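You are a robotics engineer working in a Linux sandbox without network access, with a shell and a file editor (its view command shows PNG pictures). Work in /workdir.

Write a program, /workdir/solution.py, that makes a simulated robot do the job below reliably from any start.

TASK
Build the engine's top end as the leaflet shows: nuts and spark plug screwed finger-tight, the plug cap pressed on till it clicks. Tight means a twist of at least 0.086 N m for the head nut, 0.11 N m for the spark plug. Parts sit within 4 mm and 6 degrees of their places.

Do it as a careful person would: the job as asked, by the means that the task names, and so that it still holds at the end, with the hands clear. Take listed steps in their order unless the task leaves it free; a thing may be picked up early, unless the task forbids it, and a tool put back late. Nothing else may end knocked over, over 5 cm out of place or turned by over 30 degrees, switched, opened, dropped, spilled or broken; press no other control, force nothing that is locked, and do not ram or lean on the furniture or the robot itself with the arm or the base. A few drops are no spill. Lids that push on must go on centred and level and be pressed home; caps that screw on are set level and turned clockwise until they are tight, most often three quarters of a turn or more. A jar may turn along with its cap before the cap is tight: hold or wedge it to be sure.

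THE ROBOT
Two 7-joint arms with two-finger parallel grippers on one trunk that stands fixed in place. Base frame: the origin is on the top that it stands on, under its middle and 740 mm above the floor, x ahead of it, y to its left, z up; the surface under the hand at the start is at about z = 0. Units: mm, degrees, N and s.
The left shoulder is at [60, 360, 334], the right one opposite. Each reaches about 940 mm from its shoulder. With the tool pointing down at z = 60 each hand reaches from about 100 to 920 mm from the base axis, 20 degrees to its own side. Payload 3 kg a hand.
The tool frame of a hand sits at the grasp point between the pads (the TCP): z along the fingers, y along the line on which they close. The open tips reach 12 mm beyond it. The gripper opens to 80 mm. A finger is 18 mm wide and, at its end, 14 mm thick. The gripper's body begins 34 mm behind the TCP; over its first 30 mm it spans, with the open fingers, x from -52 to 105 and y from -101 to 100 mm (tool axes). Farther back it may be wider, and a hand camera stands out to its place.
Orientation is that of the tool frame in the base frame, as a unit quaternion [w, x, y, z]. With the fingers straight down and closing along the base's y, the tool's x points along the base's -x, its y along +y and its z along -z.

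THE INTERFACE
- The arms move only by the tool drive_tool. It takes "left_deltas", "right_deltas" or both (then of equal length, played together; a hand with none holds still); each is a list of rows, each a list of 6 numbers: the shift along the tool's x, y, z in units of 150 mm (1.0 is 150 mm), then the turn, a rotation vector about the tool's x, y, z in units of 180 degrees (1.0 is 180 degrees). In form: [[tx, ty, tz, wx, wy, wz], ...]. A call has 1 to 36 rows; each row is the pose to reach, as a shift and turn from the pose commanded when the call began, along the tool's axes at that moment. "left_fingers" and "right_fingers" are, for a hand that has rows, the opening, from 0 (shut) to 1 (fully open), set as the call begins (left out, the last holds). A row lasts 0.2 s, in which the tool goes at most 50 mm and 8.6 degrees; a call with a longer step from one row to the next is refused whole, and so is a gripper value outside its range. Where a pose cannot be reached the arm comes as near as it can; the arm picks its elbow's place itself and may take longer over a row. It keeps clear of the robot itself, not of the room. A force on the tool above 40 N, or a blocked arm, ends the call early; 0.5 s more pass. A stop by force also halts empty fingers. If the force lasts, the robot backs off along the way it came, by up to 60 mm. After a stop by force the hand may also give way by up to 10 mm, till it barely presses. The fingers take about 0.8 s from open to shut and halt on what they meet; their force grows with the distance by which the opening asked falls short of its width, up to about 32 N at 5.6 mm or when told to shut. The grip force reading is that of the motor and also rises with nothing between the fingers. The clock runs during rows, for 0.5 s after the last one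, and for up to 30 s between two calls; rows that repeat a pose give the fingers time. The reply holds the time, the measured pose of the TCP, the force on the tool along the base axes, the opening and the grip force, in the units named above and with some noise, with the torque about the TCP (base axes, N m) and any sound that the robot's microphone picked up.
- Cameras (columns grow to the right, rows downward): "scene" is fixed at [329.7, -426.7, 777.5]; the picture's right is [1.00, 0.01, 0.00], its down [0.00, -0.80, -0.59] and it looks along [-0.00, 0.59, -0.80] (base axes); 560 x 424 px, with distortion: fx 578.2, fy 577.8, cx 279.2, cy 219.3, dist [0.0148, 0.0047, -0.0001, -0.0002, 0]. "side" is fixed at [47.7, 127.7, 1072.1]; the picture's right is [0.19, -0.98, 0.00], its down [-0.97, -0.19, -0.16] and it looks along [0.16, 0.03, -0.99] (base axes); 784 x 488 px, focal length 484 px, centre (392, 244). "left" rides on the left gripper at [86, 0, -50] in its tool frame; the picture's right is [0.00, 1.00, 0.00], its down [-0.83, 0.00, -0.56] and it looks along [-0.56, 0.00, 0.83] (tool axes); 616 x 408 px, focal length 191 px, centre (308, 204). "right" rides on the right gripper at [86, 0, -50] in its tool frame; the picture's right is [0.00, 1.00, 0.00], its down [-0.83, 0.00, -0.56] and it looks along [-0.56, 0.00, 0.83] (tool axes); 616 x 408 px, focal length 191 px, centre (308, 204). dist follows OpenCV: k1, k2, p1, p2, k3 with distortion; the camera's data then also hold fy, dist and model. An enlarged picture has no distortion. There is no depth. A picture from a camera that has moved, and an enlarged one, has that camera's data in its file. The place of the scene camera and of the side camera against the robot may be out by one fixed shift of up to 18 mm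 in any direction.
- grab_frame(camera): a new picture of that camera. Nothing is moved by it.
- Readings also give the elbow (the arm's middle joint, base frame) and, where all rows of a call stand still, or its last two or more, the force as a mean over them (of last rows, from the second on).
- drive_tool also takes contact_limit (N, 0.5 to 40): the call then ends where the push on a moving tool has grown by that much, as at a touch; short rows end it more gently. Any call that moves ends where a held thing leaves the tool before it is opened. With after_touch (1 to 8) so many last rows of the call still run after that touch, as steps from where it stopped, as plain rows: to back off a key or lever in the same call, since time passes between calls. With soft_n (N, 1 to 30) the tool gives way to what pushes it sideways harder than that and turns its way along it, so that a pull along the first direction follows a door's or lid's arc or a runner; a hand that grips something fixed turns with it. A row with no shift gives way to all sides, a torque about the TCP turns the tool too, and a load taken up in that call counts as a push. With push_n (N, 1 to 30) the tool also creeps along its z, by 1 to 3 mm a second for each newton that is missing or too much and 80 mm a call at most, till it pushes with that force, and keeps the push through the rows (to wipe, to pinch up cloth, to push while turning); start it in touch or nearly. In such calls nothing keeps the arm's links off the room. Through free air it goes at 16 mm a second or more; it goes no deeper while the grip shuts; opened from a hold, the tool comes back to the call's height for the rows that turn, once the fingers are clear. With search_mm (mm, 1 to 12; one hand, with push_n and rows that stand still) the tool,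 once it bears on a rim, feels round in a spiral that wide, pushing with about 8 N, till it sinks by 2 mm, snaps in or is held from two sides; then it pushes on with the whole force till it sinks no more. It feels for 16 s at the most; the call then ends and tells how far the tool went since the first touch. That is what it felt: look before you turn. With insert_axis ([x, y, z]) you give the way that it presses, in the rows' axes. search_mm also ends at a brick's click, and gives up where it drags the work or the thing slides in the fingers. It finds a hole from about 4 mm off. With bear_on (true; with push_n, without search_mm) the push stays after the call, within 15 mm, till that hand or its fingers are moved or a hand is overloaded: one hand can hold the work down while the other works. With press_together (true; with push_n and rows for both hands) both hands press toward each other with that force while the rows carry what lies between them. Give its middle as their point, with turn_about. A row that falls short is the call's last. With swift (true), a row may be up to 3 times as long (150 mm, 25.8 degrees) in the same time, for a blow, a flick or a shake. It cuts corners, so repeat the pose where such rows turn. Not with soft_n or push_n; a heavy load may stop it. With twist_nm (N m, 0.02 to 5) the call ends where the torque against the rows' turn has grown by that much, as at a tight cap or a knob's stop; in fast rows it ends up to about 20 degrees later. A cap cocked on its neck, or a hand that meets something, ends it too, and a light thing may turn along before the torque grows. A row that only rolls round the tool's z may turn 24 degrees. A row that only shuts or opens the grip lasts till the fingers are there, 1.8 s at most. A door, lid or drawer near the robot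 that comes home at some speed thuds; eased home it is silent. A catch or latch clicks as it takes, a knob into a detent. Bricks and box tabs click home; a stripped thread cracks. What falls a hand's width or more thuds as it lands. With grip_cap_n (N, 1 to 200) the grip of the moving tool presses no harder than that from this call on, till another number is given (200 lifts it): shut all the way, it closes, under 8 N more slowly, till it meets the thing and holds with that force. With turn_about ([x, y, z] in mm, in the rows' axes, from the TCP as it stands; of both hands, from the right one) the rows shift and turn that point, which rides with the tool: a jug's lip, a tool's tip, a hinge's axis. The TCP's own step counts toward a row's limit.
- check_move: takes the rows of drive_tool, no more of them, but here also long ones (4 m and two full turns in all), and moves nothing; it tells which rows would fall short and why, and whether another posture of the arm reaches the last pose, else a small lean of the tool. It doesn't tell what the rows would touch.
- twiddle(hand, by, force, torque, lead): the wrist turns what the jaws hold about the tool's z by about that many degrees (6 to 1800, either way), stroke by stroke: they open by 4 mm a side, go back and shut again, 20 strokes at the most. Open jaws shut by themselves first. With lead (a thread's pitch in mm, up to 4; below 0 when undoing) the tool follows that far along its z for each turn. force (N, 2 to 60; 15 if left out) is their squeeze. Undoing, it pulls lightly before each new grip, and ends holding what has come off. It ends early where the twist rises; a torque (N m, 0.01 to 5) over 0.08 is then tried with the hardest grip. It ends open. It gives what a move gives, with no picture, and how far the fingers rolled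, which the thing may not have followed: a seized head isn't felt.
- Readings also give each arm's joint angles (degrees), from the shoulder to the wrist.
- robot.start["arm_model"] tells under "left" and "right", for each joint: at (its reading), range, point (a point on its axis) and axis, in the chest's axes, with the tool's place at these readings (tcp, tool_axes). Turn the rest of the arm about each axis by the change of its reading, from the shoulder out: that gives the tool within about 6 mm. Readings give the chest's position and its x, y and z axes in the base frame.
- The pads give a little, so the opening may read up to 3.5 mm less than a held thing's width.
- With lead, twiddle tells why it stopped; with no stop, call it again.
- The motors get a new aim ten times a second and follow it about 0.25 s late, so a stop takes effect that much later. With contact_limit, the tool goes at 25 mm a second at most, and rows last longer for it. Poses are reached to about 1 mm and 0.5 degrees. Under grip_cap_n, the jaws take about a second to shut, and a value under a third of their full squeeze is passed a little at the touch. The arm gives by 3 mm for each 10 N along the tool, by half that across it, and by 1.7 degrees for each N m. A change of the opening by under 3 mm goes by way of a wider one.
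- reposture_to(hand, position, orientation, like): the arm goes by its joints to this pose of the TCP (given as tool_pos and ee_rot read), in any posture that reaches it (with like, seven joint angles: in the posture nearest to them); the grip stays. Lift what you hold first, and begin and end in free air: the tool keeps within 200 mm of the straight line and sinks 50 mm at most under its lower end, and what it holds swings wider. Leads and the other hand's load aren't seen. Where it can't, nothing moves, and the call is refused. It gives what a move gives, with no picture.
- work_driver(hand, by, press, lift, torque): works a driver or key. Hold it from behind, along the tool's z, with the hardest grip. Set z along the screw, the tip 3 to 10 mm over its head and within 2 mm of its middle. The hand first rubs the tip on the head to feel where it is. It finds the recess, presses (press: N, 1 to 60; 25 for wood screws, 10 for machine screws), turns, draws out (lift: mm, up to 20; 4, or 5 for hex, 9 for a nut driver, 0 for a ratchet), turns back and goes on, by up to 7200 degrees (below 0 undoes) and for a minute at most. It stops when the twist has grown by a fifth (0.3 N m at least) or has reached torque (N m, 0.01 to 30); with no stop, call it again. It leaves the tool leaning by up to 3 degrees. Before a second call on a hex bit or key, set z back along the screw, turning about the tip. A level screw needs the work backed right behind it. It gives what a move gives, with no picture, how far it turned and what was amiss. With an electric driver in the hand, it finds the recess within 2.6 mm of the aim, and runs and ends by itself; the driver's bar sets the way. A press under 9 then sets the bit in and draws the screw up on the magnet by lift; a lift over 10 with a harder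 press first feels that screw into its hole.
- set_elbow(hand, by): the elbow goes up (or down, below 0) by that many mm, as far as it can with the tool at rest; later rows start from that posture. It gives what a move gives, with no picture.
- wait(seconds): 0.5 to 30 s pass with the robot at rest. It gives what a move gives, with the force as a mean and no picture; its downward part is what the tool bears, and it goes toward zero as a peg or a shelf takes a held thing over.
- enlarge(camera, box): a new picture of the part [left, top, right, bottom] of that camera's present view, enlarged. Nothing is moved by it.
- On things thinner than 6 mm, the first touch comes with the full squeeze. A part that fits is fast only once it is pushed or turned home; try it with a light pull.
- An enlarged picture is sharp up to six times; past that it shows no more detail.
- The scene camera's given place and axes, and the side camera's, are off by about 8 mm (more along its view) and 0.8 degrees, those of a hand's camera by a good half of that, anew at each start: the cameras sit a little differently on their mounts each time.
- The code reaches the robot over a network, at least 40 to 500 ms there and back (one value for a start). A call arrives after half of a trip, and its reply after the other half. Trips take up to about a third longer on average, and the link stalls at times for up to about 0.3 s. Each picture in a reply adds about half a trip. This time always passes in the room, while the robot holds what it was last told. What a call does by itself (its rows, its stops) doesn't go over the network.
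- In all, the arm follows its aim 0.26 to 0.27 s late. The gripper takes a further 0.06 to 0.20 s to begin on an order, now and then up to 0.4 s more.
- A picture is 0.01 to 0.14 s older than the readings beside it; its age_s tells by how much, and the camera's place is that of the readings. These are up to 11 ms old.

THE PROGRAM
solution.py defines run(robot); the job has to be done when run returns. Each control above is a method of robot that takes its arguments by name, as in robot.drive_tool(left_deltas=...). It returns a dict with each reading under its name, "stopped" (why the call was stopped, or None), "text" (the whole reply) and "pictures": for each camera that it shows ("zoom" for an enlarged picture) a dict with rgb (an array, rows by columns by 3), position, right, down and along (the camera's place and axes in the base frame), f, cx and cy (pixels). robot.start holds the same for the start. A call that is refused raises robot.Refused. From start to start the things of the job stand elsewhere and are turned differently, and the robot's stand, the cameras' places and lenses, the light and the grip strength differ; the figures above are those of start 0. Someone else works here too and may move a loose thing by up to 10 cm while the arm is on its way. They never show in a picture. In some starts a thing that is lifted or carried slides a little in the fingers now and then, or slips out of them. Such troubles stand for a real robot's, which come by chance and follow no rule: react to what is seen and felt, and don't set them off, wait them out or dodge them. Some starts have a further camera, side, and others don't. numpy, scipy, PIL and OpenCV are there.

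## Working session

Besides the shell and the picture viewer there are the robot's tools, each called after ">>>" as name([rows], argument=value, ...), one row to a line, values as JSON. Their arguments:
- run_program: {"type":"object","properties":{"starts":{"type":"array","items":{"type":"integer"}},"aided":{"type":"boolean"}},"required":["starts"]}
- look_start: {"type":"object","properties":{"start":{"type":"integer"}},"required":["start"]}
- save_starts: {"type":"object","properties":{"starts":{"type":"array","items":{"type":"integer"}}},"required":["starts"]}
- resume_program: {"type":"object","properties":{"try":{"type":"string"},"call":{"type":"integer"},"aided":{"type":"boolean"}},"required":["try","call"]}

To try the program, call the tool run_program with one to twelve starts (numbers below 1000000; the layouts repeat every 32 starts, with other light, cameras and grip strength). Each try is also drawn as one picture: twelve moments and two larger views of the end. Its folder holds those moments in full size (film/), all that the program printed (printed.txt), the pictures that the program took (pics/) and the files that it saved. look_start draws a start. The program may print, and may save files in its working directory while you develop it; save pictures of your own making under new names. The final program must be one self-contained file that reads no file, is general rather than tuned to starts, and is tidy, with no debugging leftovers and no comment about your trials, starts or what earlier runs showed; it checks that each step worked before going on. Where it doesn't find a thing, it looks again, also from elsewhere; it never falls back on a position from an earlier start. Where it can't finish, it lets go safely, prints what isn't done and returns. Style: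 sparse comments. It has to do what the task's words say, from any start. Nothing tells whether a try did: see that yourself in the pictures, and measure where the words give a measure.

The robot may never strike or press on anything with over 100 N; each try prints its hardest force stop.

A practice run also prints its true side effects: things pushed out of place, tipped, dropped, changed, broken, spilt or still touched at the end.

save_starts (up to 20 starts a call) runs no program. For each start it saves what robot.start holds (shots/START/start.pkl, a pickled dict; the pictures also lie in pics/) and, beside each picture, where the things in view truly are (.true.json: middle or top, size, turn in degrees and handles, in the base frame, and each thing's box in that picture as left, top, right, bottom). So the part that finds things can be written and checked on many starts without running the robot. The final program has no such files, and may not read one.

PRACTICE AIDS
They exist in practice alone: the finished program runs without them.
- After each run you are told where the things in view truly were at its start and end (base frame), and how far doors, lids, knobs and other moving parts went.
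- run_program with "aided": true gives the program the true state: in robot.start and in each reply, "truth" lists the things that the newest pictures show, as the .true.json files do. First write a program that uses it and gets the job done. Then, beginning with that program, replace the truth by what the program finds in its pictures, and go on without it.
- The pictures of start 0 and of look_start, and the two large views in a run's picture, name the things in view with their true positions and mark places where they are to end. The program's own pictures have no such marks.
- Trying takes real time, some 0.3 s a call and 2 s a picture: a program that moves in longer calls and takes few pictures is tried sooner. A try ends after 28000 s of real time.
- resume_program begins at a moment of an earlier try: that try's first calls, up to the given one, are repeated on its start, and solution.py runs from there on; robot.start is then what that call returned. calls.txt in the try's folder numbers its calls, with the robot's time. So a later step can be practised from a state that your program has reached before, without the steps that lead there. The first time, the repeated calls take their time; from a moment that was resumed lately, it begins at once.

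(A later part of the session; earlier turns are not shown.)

```bash
cd /workdir && ls -la . src runs && wc -l src/*.py *.py && cat build.py src/10_geom.py src/20_kin.py
```

```text
.:
total 132
drwxr-xr-x  8 agent agent  4096 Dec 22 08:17 .
drwxr-xr-x 22 root  root   4096 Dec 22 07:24 ..
-rw-r--r--  1 agent agent   371 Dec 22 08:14 build.py
-rw-r--r--  1 agent agent  2584 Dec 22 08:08 collect.py
-rw-r--r--  1 agent agent  2288 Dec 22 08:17 d2.py
-rw-r--r--  1 agent agent  1778 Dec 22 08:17 dbg.py
-rw-r--r--  1 agent agent  4466 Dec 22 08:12 dev.py
-rw-r--r--  1 agent agent  2616 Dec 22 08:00 lib0.py
-rw-r--r--  1 agent agent   880 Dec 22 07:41 mont.py
drwxr-xr-x  2 agent agent  4096 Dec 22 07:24 pics
-rw-r--r--  1 agent agent  4925 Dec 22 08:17 probe.py
drwxr-xr-x  8 agent agent  4096 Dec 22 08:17 runs
drwxr-xr-x 40 agent agent  4096 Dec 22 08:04 shots
-rw-r--r--  1 agent agent 47498 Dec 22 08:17 solution.py
drwxr-xr-x  2 agent agent  4096 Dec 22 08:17 src
drwxr-xr-x  3 agent agent  4096 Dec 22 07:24 start0
-rw-r--r--  1 agent agent   954 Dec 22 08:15 t.py
-rw-r--r--  1 agent agent   932 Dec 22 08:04 t_kin.py
-rw-r--r--  1 agent agent   243 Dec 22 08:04 truth.py
drwxr-xr-x  2 agent agent  4096 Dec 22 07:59 v

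runs:
total 32
drwxr-xr-x 8 agent agent 4096 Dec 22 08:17 .
drwxr-xr-x 8 agent agent 4096 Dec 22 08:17 ..
drwxr-xr-x 4 agent agent 4096 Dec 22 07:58 003_start0
drwxr-xr-x 4 agent agent 4096 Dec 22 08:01 004_start0
drwxr-xr-x 3 agent agent 4096 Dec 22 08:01 005_start29
drwxr-xr-x 4 agent agent 4096 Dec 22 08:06 007_start0
drwxr-xr-x 4 agent agent 4096 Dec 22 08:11 008_start7
drwxr-xr-x 4 agent agent 4096 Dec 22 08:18 009_start26

src:
total 64
drwxr-xr-x 2 agent agent 4096 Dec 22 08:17 .
drwxr-xr-x 8 agent agent 4096 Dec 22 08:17 ..
-rw-r--r-- 1 agent agent 1854 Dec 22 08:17 10_geom.py
-rw-r--r-- 1 agent agent 4334 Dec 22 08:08 20_kin.py
-rw-r--r-- 1 agent agent 2995 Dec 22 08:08 30_room.py
-rw-r--r-- 1 agent agent 7249 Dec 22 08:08 40_arm.py
-rw-r--r-- 1 agent agent 3903 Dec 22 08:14 50_shape.py
-rw-r--r-- 1 agent agent 4343 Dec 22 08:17 55_parts.py
-rw-r--r-- 1 agent agent 6217 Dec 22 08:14 60_view.py
-rw-r--r-- 1 agent agent 9900 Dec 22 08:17 70_cell.py
    79 src/10_geom.py
    81 src/20_kin.py
    70 src/30_room.py
   154 src/40_arm.py
    82 src/50_shape.py
    71 src/55_parts.py
   130 src/60_view.py
   189 src/70_cell.py
     6 build.py
    43 collect.py
    45 d2.py
    33 dbg.py
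    84 dev.py
    48 lib0.py
    18 mont.py
    87 probe.py
   976 solution.py
    15 t.py
    15 t_kin.py
     7 truth.py
  2233 total
import glob,sys
def source(upto='99'):
    return ''.join(open(f).read() for f in sorted(glob.glob('/workdir/src/*.py')) if f.split('/')[-1][:2]<=upto)
if __name__=='__main__':
    s=source(sys.argv[1] if len(sys.argv)>1 else '99')+''.join(open(f).read() for f in sys.argv[2:])
    compile(s,'solution.py','exec'); open('/workdir/solution.py','w').write(s.rstrip()+'\n')
"""Builds the top end of a two-stroke engine in the order of its leaflet. Units: mm, degrees, N."""
import copy
import itertools

import cv2
import numpy as np
from scipy import ndimage
from scipy.optimize import least_squares
from scipy.spatial.transform import Rotation

X, Y, Z = np.eye(3)
DOWN = np.diag([-1.0, 1.0, -1.0])
norm = np.linalg.norm


class Failed(Exception):
    """A step did not work."""


def vec(*v):
    return np.array(v, float)


def unit(v):
    return v / np.maximum(norm(v, axis=-1, keepdims=True), 1e-9)


def dot(a, b):
    return (a * b).sum(-1)


def turn(axis, degrees=1.0):
    return Rotation.from_rotvec(np.multiply.outer(degrees, axis), degrees=True).as_matrix()


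def rotvec(R):
    return Rotation.from_matrix(R).as_rotvec(degrees=True)


def wrap(angle, period=360.0):
    return (angle + period / 2) % period - period / 2


class Pose:
    def __init__(self, p=(0, 0, 0), R=np.eye(3)):
        self.p, self.R = np.array(p, float), np.array(R, float)

    def __matmul__(self, other):
        return Pose(self.at(other.p), self.R @ other.R)

    def __add__(self, shift):
        return Pose(self.p + shift, self.R)

    def at(self, points):
        return np.asarray(points, float) @ self.R.T + self.p

    def local(self, points):
        return (np.asarray(points, float) - self.p) @ self.R

    @property
    def inv(self):
        return Pose(-self.p @ self.R, self.R.T)

    @property
    def yaw(self):
        return np.degrees(np.arctan2(self.R[1, 0] - self.R[0, 1], self.R[0, 0] + self.R[1, 1]))

    @property
    def tilt(self):
        return np.degrees(np.arccos(np.clip(self.R[2, 2], -1, 1)))

    def toward(self, other, share):
        return Pose(self.p + share * (other.p - self.p), self.R @ turn(rotvec(self.R.T @ other.R), share))


def upright(p, yaw=0.0):
    return Pose(p, turn(Z, yaw))


class Chain:
    """Kinematics of one seven-joint arm, from the model that the robot gives."""

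    def __init__(self, model, chest):
        self.zero, self.limits = np.array(model["at"]), np.array(model["range"])
        self.points, self.axes = chest.at(model["point"]), unit(np.array(model["axis"]) @ chest.R.T)
        self.home = chest @ Pose(model["tcp"], Rotation.from_matrix(np.array(model["tool_axes"]).T).as_matrix())
        shoulder, _, upper, elbow, wrist, _, flange = self.points
        a = self.axes
        fore = a[4] * np.sign(dot(a[4], elbow - wrist))
        tool, plate = self.home.R[:, 2], a[5] * np.sign(a[0, 2])
        balls = [(1, shoulder + k * a[1], 66) for k in (-62, 0, 62)]
        balls += [(2, shoulder + k * (upper - shoulder), 64) for k in (0.35, 0.55, 0.75)]
        balls += [(3, elbow + k * a[3], 62) for k in (-66, 0, 66)]
        balls += [(4, wrist + k * fore, 58) for k in (330, 280, 225)]
        balls += [(4, wrist + k * fore + s * plate, r)
                  for k, s, r in ((170, 50, 48), (115, 75, 40), (60, 82, 42), (0, 82, 50))]
        balls += [(5, wrist, 54), (5, flange - 107 * tool, 52), (5, flange - 140 * tool, 50), (5, flange - 60 * tool, 50)]
        balls += [(6, flange - 20 * tool, 50)]
        self.link = np.array([b[0] for b in balls])
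        self.centres = np.array([b[1] for b in balls])
        self.radii = np.array([b[2] for b in balls], float)

    def frames(self, q):
        q = np.atleast_2d(q)
        R, t, out = np.eye(3), np.zeros(3), []
        for k in range(7):
            step = turn(self.axes[k], q[:, k] - self.zero[k])
            t = t + (R @ (self.points[k] - step @ self.points[k])[..., None])[..., 0]
            R = R @ step
            out.append((R, t))
        return np.stack([R for R, _ in out], 1), np.stack([t for _, t in out], 1)

    def tool(self, q):
        R, t = self.frames(q)
        return [Pose(b, a) @ self.home for a, b in zip(R[:, 6], t[:, 6])]

    def balls(self, q):
        R, t = self.frames(q)
        return np.einsum("nkij,kj->nki", R[:, self.link], self.centres) + t[:, self.link]

    @staticmethod
    def _angle(axis, u, v):
        return np.degrees(np.arctan2(np.cross(u, v) @ axis, dot(u, v) - (u @ axis) * (v @ axis)))

    def _two_angles(self, a, b, u, v, side):
        """The turns about the square axes b, then a, that take u to v."""
        u, v = np.broadcast_arrays(unit(u), unit(v))
        with np.errstate(invalid="ignore"):
            mid = np.outer(v @ a, a) + np.outer(u @ b, b)
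            mid += np.outer(side * np.sqrt(1 - dot(mid, mid)), np.cross(a, b))
        return self._angle(a, mid, v), self._angle(b, u, mid)

    def postures(self, pose, rolls=None, margin=4.0):
        """All joint angles that reach a pose, for a range of angles of the last joint."""
        a, zero = self.axes, self.zero
        shoulder, elbow, wrist = self.points[[0, 3, 4]]
        if rolls is None:
            rolls = np.arange(self.limits[6, 0] + margin + 1, self.limits[6, 1] - margin, 4.0)
        q7, s5, s1 = [g.ravel() for g in np.meshgrid(rolls, (-1, 1), (-1, 1))]
        goal, back = pose @ self.home.inv, turn(a[6], zero[6] - q7)
        R = goal.R @ back
        t = goal.at(self.points[6] - back @ self.points[6])
        span = norm(R @ wrist + t - shoulder, axis=1)
        u, v = wrist - elbow, shoulder - elbow
        with np.errstate(invalid="ignore"):
            bend = np.degrees(np.arccos((u @ u + v @ v - span ** 2) / (2 * norm(u) * norm(v))))
        straight = self._angle(a[3], u, v)
        d4 = straight - np.sign(straight) * bend
        R4 = turn(a[3], np.nan_to_num(d4))
        seen = np.einsum("nji,nj->ni", R, shoulder - t) - wrist
        d5, d6 = self._two_angles(a[4], a[5], seen, v @ R4 + elbow - wrist, s5)
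        R3 = R @ (R4 @ turn(a[4], np.nan_to_num(d5)) @ turn(a[5], np.nan_to_num(d6))).transpose(0, 2, 1)
        d1, d2 = self._two_angles(a[0], a[1], a[2], R3 @ a[2], s1)
        rest = (turn(a[0], np.nan_to_num(d1)) @ turn(a[1], np.nan_to_num(d2))).transpose(0, 2, 1) @ R3
        d3 = self._angle(a[2], a[3], rest @ a[3])
        middle = self.limits.mean(1)
        q = middle + wrap(np.c_[d1, d2, d3, d4, d5, d6, q7 - zero[6]] + zero - middle)
        return q[(q > self.limits[:, 0] + margin).all(1) & (q < self.limits[:, 1] - margin).all(1)]
```

```bash
cd /workdir && cat src/30_room.py src/40_arm.py
```

```text
class Solid:
    """A box with rounded upright edges, given by its bounds in a frame."""

    def __init__(self, xs, ys, zs, corner=0.0, frame=Pose()):
        self.bounds, self.corner, self.frame = np.sort(np.array([xs, ys, zs], float)), corner, frame
        self.pose = frame @ Pose(self.bounds.mean(1))
        self.half = np.ptp(self.bounds, axis=1) / 2

    def within(self, frame):
        return Solid(*self.bounds, self.corner, frame @ self.frame)

    def distance(self, points):
        q = abs(self.pose.local(points)) - self.half
        a, b = q[..., 0] + self.corner, q[..., 1] + self.corner
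        side = np.hypot(np.maximum(a, 0), np.maximum(b, 0)) + np.minimum(np.maximum(a, b), 0) - self.corner
        return np.hypot(np.maximum(side, 0), np.maximum(q[..., 2], 0)) + np.minimum(np.maximum(side, q[..., 2]), 0)

    def skin(self, step):
        grid = np.stack(np.meshgrid(*[np.linspace(-h, h, int(np.ceil(2 * h / step)) + 1) for h in self.half]), -1)
        grid = grid[(abs(grid) > self.half - 1e-6).any(-1)]
        core = np.clip(grid[:, :2], self.corner - self.half[:2], self.half[:2] - self.corner)
        out = grid[:, :2] - core
        grid[:, :2] = core + unit(out) * np.minimum(norm(out, axis=1, keepdims=True), self.corner)
        return self.pose.at(grid)


def post(radius, z0, z1, x=0.0, y=0.0):
    return Solid((x - radius, x + radius), (y - radius, y + radius), (z0, z1), radius)


def gap(solids, points, radii=0.0, most=60.0):
    """The least distance from each set of balls (the last axis but one) to any solid."""
    best = np.full(points.shape[:-2], most)
    if points.size == 0:
        return best
    flat = points.reshape(-1, 3)
    low, high = flat.min(0), flat.max(0)
    for s in solids:
        if s.distance((low + high) / 2) - norm(high - low) / 2 - np.max(radii) < most:
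            best = np.minimum(best, (s.distance(points) - radii).min(-1))
    return best


HAND = [Solid((-22, 22), (-102, 102), (-65, -34)), Solid((-32, 32), (-102, 102), (-100, -65)),
        Solid((-53, -25), (-17, 17), (-82, -40)), Solid((74, 107), (-16, 16), (-78, -38)),
        Solid((25, 80), (-8, 8), (-98, -58)), Solid((-30, 30), (-98, 98), (-150, -100))]
HAND_SKIN = np.vstack([s.skin(13) for s in HAND])
HAND_HULL = np.vstack([s.skin(34) for s in HAND])
LENS = Pose((86.3, 0, -50), turn(Y, -34.2) @ turn(Z, 90))


def fingers(opening):
    w = opening / 2
    return [Solid((-x, x), (s * (w + a), s * (w + b)), zs) for s in (-1, 1)
            for x, a, b, zs in ((9, 0, 14, (-6, 12)), (10, 8, 22, (-16, -6)), (10.5, 14, 27, (-34, -16)))]


def finger_skin(opening, step=4.7):
    return np.vstack([s.skin(step) for s in fingers(opening)])


TRUNK = [post(50, 0, 70), Solid((-110, 55), (-32, 32), (60, 130)),
         post(27, 0, 1200).within(Pose((0, 0, 110), turn(Y, -11.5)))]


def arm_base(shoulder):
    x, y, z = shoulder
    return [post(64, 0, z - 50, x, y), post(76, 0, 150, x, y), Solid((x - 135, x + 35), (y - 96, y + 96), (0, 45), 20)]


WEIGHT = vec(1, 1, 1, 0.8, 0.5, 0.5, 0.25)


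class Arm:
    """One arm with its hand and camera: plans round the room's solids and moves."""

    def __init__(self, cell, side):
        self.cell, self.side = cell, side
        start = cell.state
        self.chain = Chain(start["arm_model"][side], Pose(start["chest position"], np.array(start["chest axes"]).T))
        self.shoulder = self.chain.points[0]
        self.base = arm_base(self.shoulder)
        self.load = np.zeros((0, 3))
        self.mount = Pose()
        self.other = None

    def read(self, name):
        return np.array(self.cell.state[f"{self.side}_{name}"], float)

    @property
    def q(self):
        return self.read("joint angles")

    @property
    def pose(self):
        return Pose(self.read("tool_pos"), Rotation.from_quat(np.roll(self.read("ee_rot"), -1)).as_matrix())

    @property
    def opening(self):
        return float(self.read("grip_width"))

    def solids(self):
        balls = [post(0.9 * r, -0.9 * r, 0.9 * r).within(Pose(c))
                 for c, r in zip(self.chain.balls(self.q)[0], self.chain.radii)]
        return self.base + balls + [s.within(self.pose) for s in HAND + fingers(self.opening)]

    def link_gap(self, Q, with_other=True):
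        """Room round the links, and between the hand and its own arm, for each posture."""
        c = self.chain
        R, t = c.frames(Q)
        balls = np.einsum("nkij,kj->nki", R[:, c.link], c.centres) + t[:, c.link]
        hand = np.einsum("nij,kj->nki", R[:, 6], c.home.at(HAND_HULL[::2])) + t[:, 6, None]
        moving, outer, inner, fore = c.link > 1, c.link > 4, c.link < 3, c.link == 4
        room = self.cell.solids() + (self.other.solids() if with_other else self.other.base)
        best = np.minimum(gap(room, balls[:, moving], c.radii[moving]), gap(self.base, balls[:, c.link > 3], c.radii[c.link > 3]))
        apart = norm(balls[:, outer, None] - balls[:, None, inner], axis=-1) - c.radii[outer, None] - c.radii[inner]
        best = np.minimum(best, apart.min((1, 2)) + 12)
        for links, slack in ((inner, 0), (fore, 22)):
            apart = norm(hand[:, :, None] - balls[:, None, links], axis=-1) - c.radii[links]
            best = np.minimum(best, apart.min((1, 2)) + slack)
        return best

    def hand_gap(self, poses, points, skip=(), with_other=True):
        room = self.cell.solids(skip) + self.base + (self.other.solids() if with_other else self.other.base)
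        return gap(room, np.array([p.at(points) for p in poses]))

    def cost(self, Q, near):
        limits = self.chain.limits
        edge = np.minimum(Q - limits[:, 0], limits[:, 1] - Q)
        return (0.3 * norm((Q - near) * WEIGHT, axis=1) + 0.5 * abs(Q[:, 2]) + 0.2 * abs(Q[:, 4])
                + 2 * np.maximum(25 - edge, 0).sum(1))

    def follow(self, q, poses):
        """The postures that a straight move through the poses leads to, or None."""
        path = [q]
        for a, b in zip(poses, poses[1:]):
            spin = rotvec(a.R.T @ b.R)
            n = int(max(norm(a.p - b.p) / 30, norm(spin) / 10)) + 1
            for k in range(1, n + 1):
                Q = self.chain.postures(a.toward(b, k / n), path[-1][6] + np.arange(-20, 21.0), margin=3)
                step = norm(Q - path[-1], axis=1)
                if not len(Q) or step.min() > 32:
                    return None
                path.append(Q[step.argmin()])

    def posture(self, poses, with_other=True, need=14.0):
        """The best posture at the first pose from which the arm can go straight through the others, and its cost."""
        Q = self.chain.postures(poses[-1])
        Q = Q[(abs(Q[:, 0]) < 150) & (abs(Q[:, 2]) < 100)]
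        if not len(Q):
            return None
        room = self.link_gap(Q, with_other)
        cost = self.cost(Q, self.q) + 2 * (60 - room)
        for k in [k for k in np.argsort(cost) if room[k] >= need][:12:2]:
            path = self.follow(Q[k], poses[::-1])
            if path is not None and self.link_gap(path, with_other).min() >= need:
                return path[-1], cost[k]
        return None

    def route(self, goal):
        """Postures to pass on the way to a goal posture."""
        shell = np.vstack([HAND_HULL, finger_skin(self.opening, 30), self.load])

        def room(Q):
            return np.minimum(self.link_gap(Q), self.hand_gap(self.chain.tool(Q), shell) - 8)

        start = self.q
        need = min(14.0, room(np.array([start, goal])).min() - 2)

        def free(a, b):
            share = np.linspace(0, 1, int(abs((b - a) * WEIGHT).max() / 2.5) + 2)[:, None]
            ends = np.minimum(share, 1 - share)[:, 0] * norm((b - a) * WEIGHT)
            return (room(a + share * (b - a)) >= np.minimum(need + ends / 2, 14)).all()

        if free(start, goal):
            return [goal]
        rng = np.random.default_rng(len(self.cell.solids()))
        trees = [[[start]], [[goal]]]
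        for k in range(500):
            mine, theirs = trees[k % 2], trees[1 - k % 2]
            root = mine[rng.integers(len(mine))]
            q = root[-1] + rng.uniform(0, 0.6) * (theirs[0][0] - root[-1]) + rng.normal(0, 12 + k / 25, 7)
            q = np.clip(q, self.chain.limits[:, 0] + 8, self.chain.limits[:, 1] - 8)
            if room(q[None])[0] < 14 or not free(root[-1], q):
                continue
            mine.append(root + [q])
            for branch in sorted(theirs, key=lambda b: norm((b[-1] - q) * WEIGHT))[:2]:
                if free(q, branch[-1]):
                    path = mine[-1] + branch[::-1]
                    return (path[::-1] if k % 2 else path)[1:]
        raise Failed(f"no free way for the {self.side} arm")

    def travel(self, goal):
        for stop in self.route(goal):
            start = self.q
            n = int(abs((stop - start) * WEIGHT).max() / 35) + 1
            for q in np.linspace(start, stop, n + 1)[1:]:
                pose = self.chain.tool(q)[0]
                reply = self.cell.call("reposture_to", hand=self.side, position=pose.p.tolist(), like=q.tolist(),
                                       orientation=np.roll(Rotation.from_matrix(pose.R).as_quat(), 1).tolist())
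                if reply["stopped"]:
                    raise Failed(f"the {self.side} arm was stopped: {reply['stopped']}")

    def drive(self, rows, opening=None, **options):
        options[f"{self.side}_deltas"] = (np.array(rows, float) / vec(150, 150, 150, 180, 180, 180)).tolist()
        if opening is not None:
            options[f"{self.side}_fingers"] = float(np.clip(opening / 80, 0, 1))
        return self.cell.call("drive_tool", **options)

    def move(self, goal, step=25.0, hold=0, **options):
        """Goes straight to a pose, by so many mm a row."""
        now = self.pose
        whole = np.r_[now.local(goal.p), rotvec(now.R.T @ goal.R)]
        n = min(int(max(norm(whole[:3]) / step, norm(whole[3:]) / 7)) + 1, 36 - hold)
        return self.drive([whole * min(k / n, 1) for k in range(1, n + hold + 1)], **options)

    def shift(self, by, step=25.0, **options):
        return self.move(self.pose + by, step, **options)

    def grip(self, opening, **options):
        return self.drive(np.zeros((1, 6)), opening, **options)
```

```bash
cd /workdir && cat src/50_shape.py src/55_parts.py src/60_view.py
```

```text
def ring(radius, z, x=0.0, y=0.0, sides=0):
    n = sides or int(np.clip(radius * 3, 16, 40))
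    a = np.arange(n) * 2 * np.pi / n
    r = radius / np.cos(np.pi / n) ** (1.0 if sides else 0.7)
    return np.c_[x + r * np.cos(a), y + r * np.sin(a), np.full(n, z)]


def square(half_x, half_y, z, corner=0.0, x=0.0, y=0.0):
    a = np.radians(np.linspace(0, 90, 6) if corner else [45])
    return np.vstack([np.c_[x + sx * (half_x - corner) + corner * np.cos(a + k * np.pi / 2),
                            y + sy * (half_y - corner) + corner * np.sin(a + k * np.pi / 2), np.full(len(a), z)]
                      for k, (sx, sy) in enumerate(((1, 1), (-1, 1), (-1, -1), (1, -1)))])


class Body:
    """A convex body between a lower and an upper outline; `show` weighs its top rim, sides and bottom rim."""

    def __init__(self, low, high, show=(1, 1, 1), frame=Pose()):
        if np.isscalar(high):
            high = np.c_[low[:, :2], np.full(len(low), high)]
        self.low, self.high, self.show = frame.at(low), frame.at(high), show
        self.up = frame.R[:, 2]
        self.sides = unit(np.cross(np.roll(self.low, -1, 0) - self.low, self.high - self.low))
        self.normals = np.vstack([self.sides, self.up, -self.up])
        self.offsets = dot(self.normals, np.vstack([self.low, self.high[0], self.low[0]]))

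    def edges(self):
        up, before = np.tile(self.up, (len(self.low), 1)), np.roll(self.sides, 1, 0)
        return [(self.high, np.roll(self.high, -1, 0), self.sides, up, self.show[0]),
                (self.low, self.high, self.sides, before, self.show[1]),
                (self.low, np.roll(self.low, -1, 0), self.sides, -up, self.show[2])]

    def hides(self, points, eye):
        depth = points @ self.normals.T - self.offsets + 0.25
        rate = (eye - points) @ self.normals.T
        t = -depth / np.where(abs(rate) < 1e-9, 1e-9, rate)
        return np.where(rate < 0, t, 0).max(1) < np.where(rate >= 0, t, 1).min(1)


def block(solid):
    return Body(square(*solid.half[:2], -solid.half[2], 0.98 * solid.corner), solid.half[2], frame=solid.pose)


class Shape:
    """The edges of a thing: those of its bodies, and marks (outline, weight, facing) on their faces."""

    def __init__(self, bodies, marks=(), step=1.0):
        self.bodies = bodies
        edges = [e for b in bodies for e in b.edges()]
        edges += [(m, np.roll(m, -1, 0), *[np.tile(facing, (len(m), 1))] * 2, w) for m, w, facing in marks]
        rows = []
        for starts, ends, lefts, rights, weight in edges:
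            for a, b, n, m in zip(starts, ends, lefts, rights) if weight else ():
                count = int(np.ceil(norm(b - a) / step))
                sharp = not 0.9 < n @ m < 1 - 1e-9
                rows += [np.r_[a + (b - a) * (k + 0.5) / count, unit(b - a), n, m, sharp, weight * norm(b - a) / count]
                         for k in range(count)]
        rows = np.array(rows)
        self.points, self.tangents, self.lefts, self.rights = np.split(rows[:, :12], 4, 1)
        self.sharp, self.weights = rows[:, 12] > 0, rows[:, 13]

    def seen_from(self, eye):
        """The points, tangents and weights of the edges that show from a place in the thing's frame."""
        left, right = dot(eye - self.points, self.lefts) > 0, dot(eye - self.points, self.rights) > 0
        k = np.flatnonzero(np.where(self.sharp, left | right, left != right))
        for body in self.bodies:
            k = k[~body.hides(self.points[k], eye)]
        return self.points[k], self.tangents[k], self.weights[k]


def rod(radius, z0, z1, show=(1, 1, 1), x=0.0, y=0.0, sides=0, frame=Pose()):
    return Body(ring(radius, z0, x, y, sides), z1, show, frame)


def cone(r0, z0, r1, z1, show=(1, 1, 1)):
    return Body(ring(r0, z0), ring(r0, z1) * vec(r1 / r0, r1 / r0, 1), show)


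def hole(radius, z, x=0.0, y=0.0, weight=1.0):
    return ring(radius, z, x, y), weight, Z


STUDS = [(-23.0, 23.0), (23.0, -23.0), (-23.0, -23.0), (23.0, 23.0)]
DECK, STUD_TOP, POCKET_TOP, POCKET_Y = 100.0, 201.0, 78.0, -85.0
SIDEWAYS = Pose((0, 0, 0), turn(Y, 90))

ENGINE = Shape(
    [Body(square(59.8, 90, 0, 0, y=-24.9), 5.8, (1, 0, 0.5)),
     Body(square(27, 33, 6, 5, y=-79), POCKET_TOP, (1, 0.3, 0.3)),
     Body(square(34, 34, 86, 6), DECK, (1, 0, 0)),
     rod(45, -34, 34, (0, 0, 0), frame=Pose((0, 0, 50)) @ SIDEWAYS),
     rod(7.5, -64, 64, (0, 0, 0), frame=Pose((0, 0, 50)) @ SIDEWAYS),
     rod(19.8, DECK, 134, (0, 1, 0))] + [rod(3.4, DECK, STUD_TOP, (2, 1, 0), x, y) for x, y in STUDS],
    [(square(10.5, 15.5, POCKET_TOP, y=POCKET_Y), 2, Z)] + [hole(5.3, DECK, x, y) for x, y in STUDS[::2]], 2.0)
REED = Shape([Body(square(15, 3, 0), square(15, 9.6, 20), (0, 0.5, 0.5)), Body(square(15, 9.6, 20), 25, (0, 0.5, 0)),
              Body(square(23, 18, 25, 7), 30, (1, 0.5, 1)), rod(12.5, 30, 49.5, (1, 1, 0.3))], [hole(8, 50)])
DOWEL = Shape([rod(5, 0, 16)], [hole(4, 16)], 0.6)
GASKET = Shape([Body(square(31.5, 31.5, 0, 5), 2, (1, 0, 0.5))],
               [hole(21.3, 2)] + [hole(5.3, 2, x, y) for x, y in STUDS], 1.5)
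BARREL = Shape([Body(square(49, 33, 14, 10), 66, (1, 0.2, 0)), Body(square(33, 33, 0, 5), 14, (0, 0, 0)),
                rod(14, 33, 57, (1, 0.7, 0), frame=Pose((0, 0, 28), turn(X, 90)))],
               [(square(30.5, 30.5, 66, 5), 1, Z), hole(20, 66)] + [hole(5.2, 66, x, y, 1.5) for x, y in STUDS], 1.5)
HEAD = Shape([Body(square(47, 31.5, 0, 11), 5, (0.3, 0, 0.5)), Body(square(46, 31, 5, 8), 23.5, (0, 0, 0))],
             [hole(11, 24), hole(7.3, 24)] + [hole(r, 24, x, y) for x, y in STUDS for r in (4.3, 7)], 1.0)
NUT = Shape([rod(7.3, 0.5, 1.4, (0.5, 0, 1)), rod(6.3, 1.2, 18, (1.5, 0.6, 0), sides=6)], [hole(4.2, 18, weight=1.5)], 0.7)
PLUG = Shape([rod(6.8, 0, 12, (0, 1, 0.7)), rod(9.2, 12, 22, (0, 1, 0.7)), rod(10.4, 22, 31.5, (1, 0.7, 0.7), sides=6),
              rod(7.8, 31.5, 33.5, (0.5, 0, 0)), rod(5.9, 33.5, 46, (0, 1, 0.5)), rod(5.4, 46, 60, (0, 1, 0)),
              cone(5.4, 60, 3.6, 64, (0, 1, 0)), rod(3, 64, 72.5, (2, 1, 1))])
CAP = Shape([rod(10.4, 0, 9, (0.5, 1, 1)), cone(10.4, 9, 9.2, 12, (0, 1, 0)), rod(9.2, 12, 43.5, (0.5, 1, 0)),
             cone(9.2, 43.5, 6.0, 49, (1, 1, 0))], [hole(3.5, 49, weight=1.5)])


class Kind:
    """A kind of part. It is gripped `height` above its foot, across `width`; `flats` is the turn between two like grips."""

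    def __init__(self, name, shape, solids, width, height, flats, period):
        self.name, self.shape, self.solids, self.width, self.height = name, shape, solids, width, height
        self.flats, self.period = flats, period
        self.top = max(s.bounds[2, 1] for s in solids)
        self.skin = np.vstack([s.skin(16) for s in solids])
        self.middle = vec(0, 0, self.top / 2)
        self.size = 2 * norm(self.skin - self.middle, axis=1).max()


PLATE = [Solid((-31.5, 31.5), (-31.5, 31.5), (0, 2), 5)]
KINDS = {k.name: k for k in (
    Kind("reed valve", REED, [Solid((-23, 23), (-18, 18), (0, 30), 7), post(12.5, 30, 50)], 25, 45, 10, 180),
    Kind("dowel", DOWEL, [post(5, 0, 16)], 10, 16, 15, 0),
    Kind("base gasket", GASKET, PLATE, 63, 9, 90, 90),
    Kind("barrel", BARREL, [Solid((-49, 49), (-33, 33), (0, 66), 10), Solid((-14, 14), (-57, -33), (14, 42))], 66, 68, 180, 360),
    Kind("head gasket", GASKET, PLATE, 63, 9, 90, 90),
    Kind("head", HEAD, [Solid((-49, 49), (-33, 33), (0, 24), 10)], 66, 17, 180, 180),
    Kind("nut", NUT, [post(7.5, 0, 18)], 13, 17, 60, 60),
    Kind("spark plug", PLUG, [post(12, 0, 33), post(6, 33, 73)], 12, 49, 15, 60),
    Kind("plug cap", CAP, [post(10.5, 0, 49)], 18.5, 40, 15, 0))}
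CASE = [Solid((-60, 60), (-115, 65), (0, 6)), Solid((-27, 27), (-112, -40), (0, POCKET_TOP), 5),
        Solid((-34, 34), (-34, 34), (0, DECK), 5), post(20, DECK, 136)]
CASE += [post(r, -h, h).within(Pose((0, 0, 50)) @ SIDEWAYS) for r, h in ((45, 37), (18, 45), (8, 65))]
CASE += [post(3.5, DECK, STUD_TOP, x, y) for x, y in STUDS] + [post(7, 0, 12, x, y) for x in (-49, 49) for y in (-104, 54)]


class Thing:
    def __init__(self, kind, pose):
        self.kind, self.pose = kind, pose

    @property
    def middle(self):
        return self.pose.at(self.kind.middle)

    def solids(self):
        return [s.within(self.pose) for s in self.kind.solids]


def sample(image, uv):
    flat = uv.reshape(-1, 2).astype(np.float32)
    rows = np.pad(flat, ((0, -len(flat) % 4096 + 4096), (0, 0))).reshape(-1, 4096, 2)
    return cv2.remap(image, rows, None, cv2.INTER_LINEAR).reshape(-1, image.shape[2])[:len(flat)].reshape(*uv.shape[:-1], -1)


def edge_field(image):
    """Thin ridges on a picture's edges, near 1 whatever their contrast, as cosine and sine of twice their normal."""
    smooth = cv2.GaussianBlur(np.sqrt(image.astype(np.float32) + 4), (0, 0), 0.8)
    gx, gy = cv2.Scharr(smooth, -1, 1, 0) / 32, cv2.Scharr(smooth, -1, 0, 1) / 32
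    xx, yy, xy = (gx * gx).sum(2), (gy * gy).sum(2), (gx * gy).sum(2)
    floor = 0.012 + 4 * np.percentile((xx + yy)[::3, ::3], 30)
    return np.dstack([xx - yy, 2 * xy]) / (cv2.dilate(xx + yy, np.ones((3, 3))) + np.float32(floor))[..., None]


class View:
    """A picture, the pose of its camera, and the bodies that stand in its way."""

    def __init__(self, picture, mount=Pose(), screens=()):
        axes = np.array([picture["right"], picture["down"], picture["along"]]).T
        self.given = Pose(picture["position"], Rotation.from_matrix(axes).as_matrix())
        self.pose = self.given @ mount
        self.rgb, self.f = picture["rgb"], picture["f"]
        self.centre = vec(picture["cx"], picture["cy"]) - 0.5
        self.screens = list(screens)
        self.fields = {}

    def pixels(self, seen):
        return self.centre + self.f * seen[..., :2] / np.maximum(seen[..., 2:], 1e-3)

    def project(self, points):
        return self.pixels(self.pose.local(points))

    def scale(self, point):
        return self.f / max(self.pose.local(point)[2], 20)

    def shows(self, points, border=2):
        uv = self.project(points)
        ok = (uv > border).all(1) & (uv < vec(*self.rgb.shape[1::-1]) - 1 - border).all(1)
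        for body in self.screens:
            ok[ok] = ~body.hides(points[ok], self.pose.p)
        return ok

    def field(self, blur=0.0):
        level = round(2 * np.log2(blur)) if blur > 0.7 else None
        if level not in self.fields:
            if level is None:
                self.fields[level] = edge_field(self.rgb)
            else:
                sigma = 2 ** (level / 2)
                self.fields[level] = cv2.GaussianBlur(self.field(), (0, 0), sigma) * np.float32(np.hypot(1, sigma / 0.9) ** 0.8)
        return self.fields[level]

    def edges(self, shape, pose):
        points, tangents, weights = shape.seen_from(pose.local(self.pose.p))
        keep = self.shows(pose.at(points))
        return points[keep], tangents[keep], weights[keep]

    def trace(self, points, tangents):
        """Where edge points (camera frame) show, their normals there, and how much they are foreshortened."""
        uv = self.pixels(points)
        along = (self.pixels(points + 0.1 * tangents) - uv) * points[..., 2:] / (0.1 * self.f)
        length = np.maximum(norm(along, axis=-1), 1e-6)
        return uv, along[..., ::-1] * vec(1, -1) / length[..., None], length

    def response(self, uv, normals, blur=0.0):
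        nx, ny = normals[..., 0], normals[..., 1]
        return dot(sample(self.field(blur), uv), np.stack([nx * nx - ny * ny, 2 * nx * ny], -1))


def match(shape, views, poses, blur):
    """How well the shape's edges show, 0 to 1, at each of some poses that lie near the first."""
    R, p = np.array([x.R for x in poses]), np.array([x.p for x in poses])
    total, count = np.zeros(len(poses)), 1e-6
    for view in views:
        points, tangents, weights = view.edges(shape, poses[0])
        if len(points) < 8:
            continue
        thin = slice(None, None, len(points) * len(poses) // 250000 + 1)
        rot = (view.pose.R.T @ R).transpose(0, 2, 1)
        uv, normals, length = view.trace(points[thin] @ rot + view.pose.local(p)[:, None], tangents[thin] @ rot)
        w = weights[thin] * length * thin.step
        total += (w * np.minimum(view.response(uv, normals, blur * view.scale(poses[0].p)), 1)).sum(1)
        count += w.sum(1)
    return total / count


def adjust(shape, views, place, spread, widths, start=None):
    """Moves the parameters of place(x, view), the shape's pose as that view takes it, till the edges fit.

    `spread` is how far each parameter is expected to be from zero; `widths` (mm) narrow down the search for edges.
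    """
    spread = np.array(spread, float)
    x = np.zeros(len(spread)) if start is None else np.array(start, float)
    for width in widths:
        rates, profiles, weights = [], [], []
        offsets = np.linspace(-4 * width, 4 * width, 33)
        for view in views:
            pose = place(x, view)
            points, tangents, w = view.edges(shape, pose)
            if len(points) < 8:
                continue
            seen = view.pose.inv @ pose
            uv, normals, length = view.trace(seen.at(points), tangents @ seen.R.T)
            scale = view.f / seen.at(points)[:, 2]
            moved = [view.project(place(x + 0.01 * e, view).at(points)) - uv for e in np.eye(len(x))]
            rates.append(100 * dot(np.array(moved), normals).T / scale[:, None])
            line = uv[:, None] + normals[:, None] * np.multiply.outer(scale, offsets)[..., None]
            profiles.append(np.maximum(view.response(line, normals[:, None], width * scale.mean() / 5), 0) ** 2)
            weights.append(w * length)
        if not rates:
            break
        J, profile, w = np.vstack(rates), np.vstack(profiles), np.concatenate(weights)
        step = np.zeros(len(x))
        for _ in range(15):
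            pull = profile * np.exp(-0.5 * ((offsets - (J @ step)[:, None]) / width) ** 2)
            mass = pull.sum(1)
            trust = w * mass / (mass + 0.4 / width) / (6 * width ** 2)
            target = pull @ offsets / (mass + 1e-9)
            step = np.linalg.solve((J.T * trust) @ J + np.diag(spread ** -2), J.T @ (trust * target) - x / spread ** 2)
        x = x + step
    return x


def nudged(pose, x, pivot=None):
    """A pose shifted by x[:3] and turned by x[3:] about a point, both in the axes that it is given in."""
    pivot, R = pose.p if pivot is None else pivot, turn(x[3:6])
    return Pose(pivot + R @ (pose.p - pivot) + x[:3], R @ pose.R)
```

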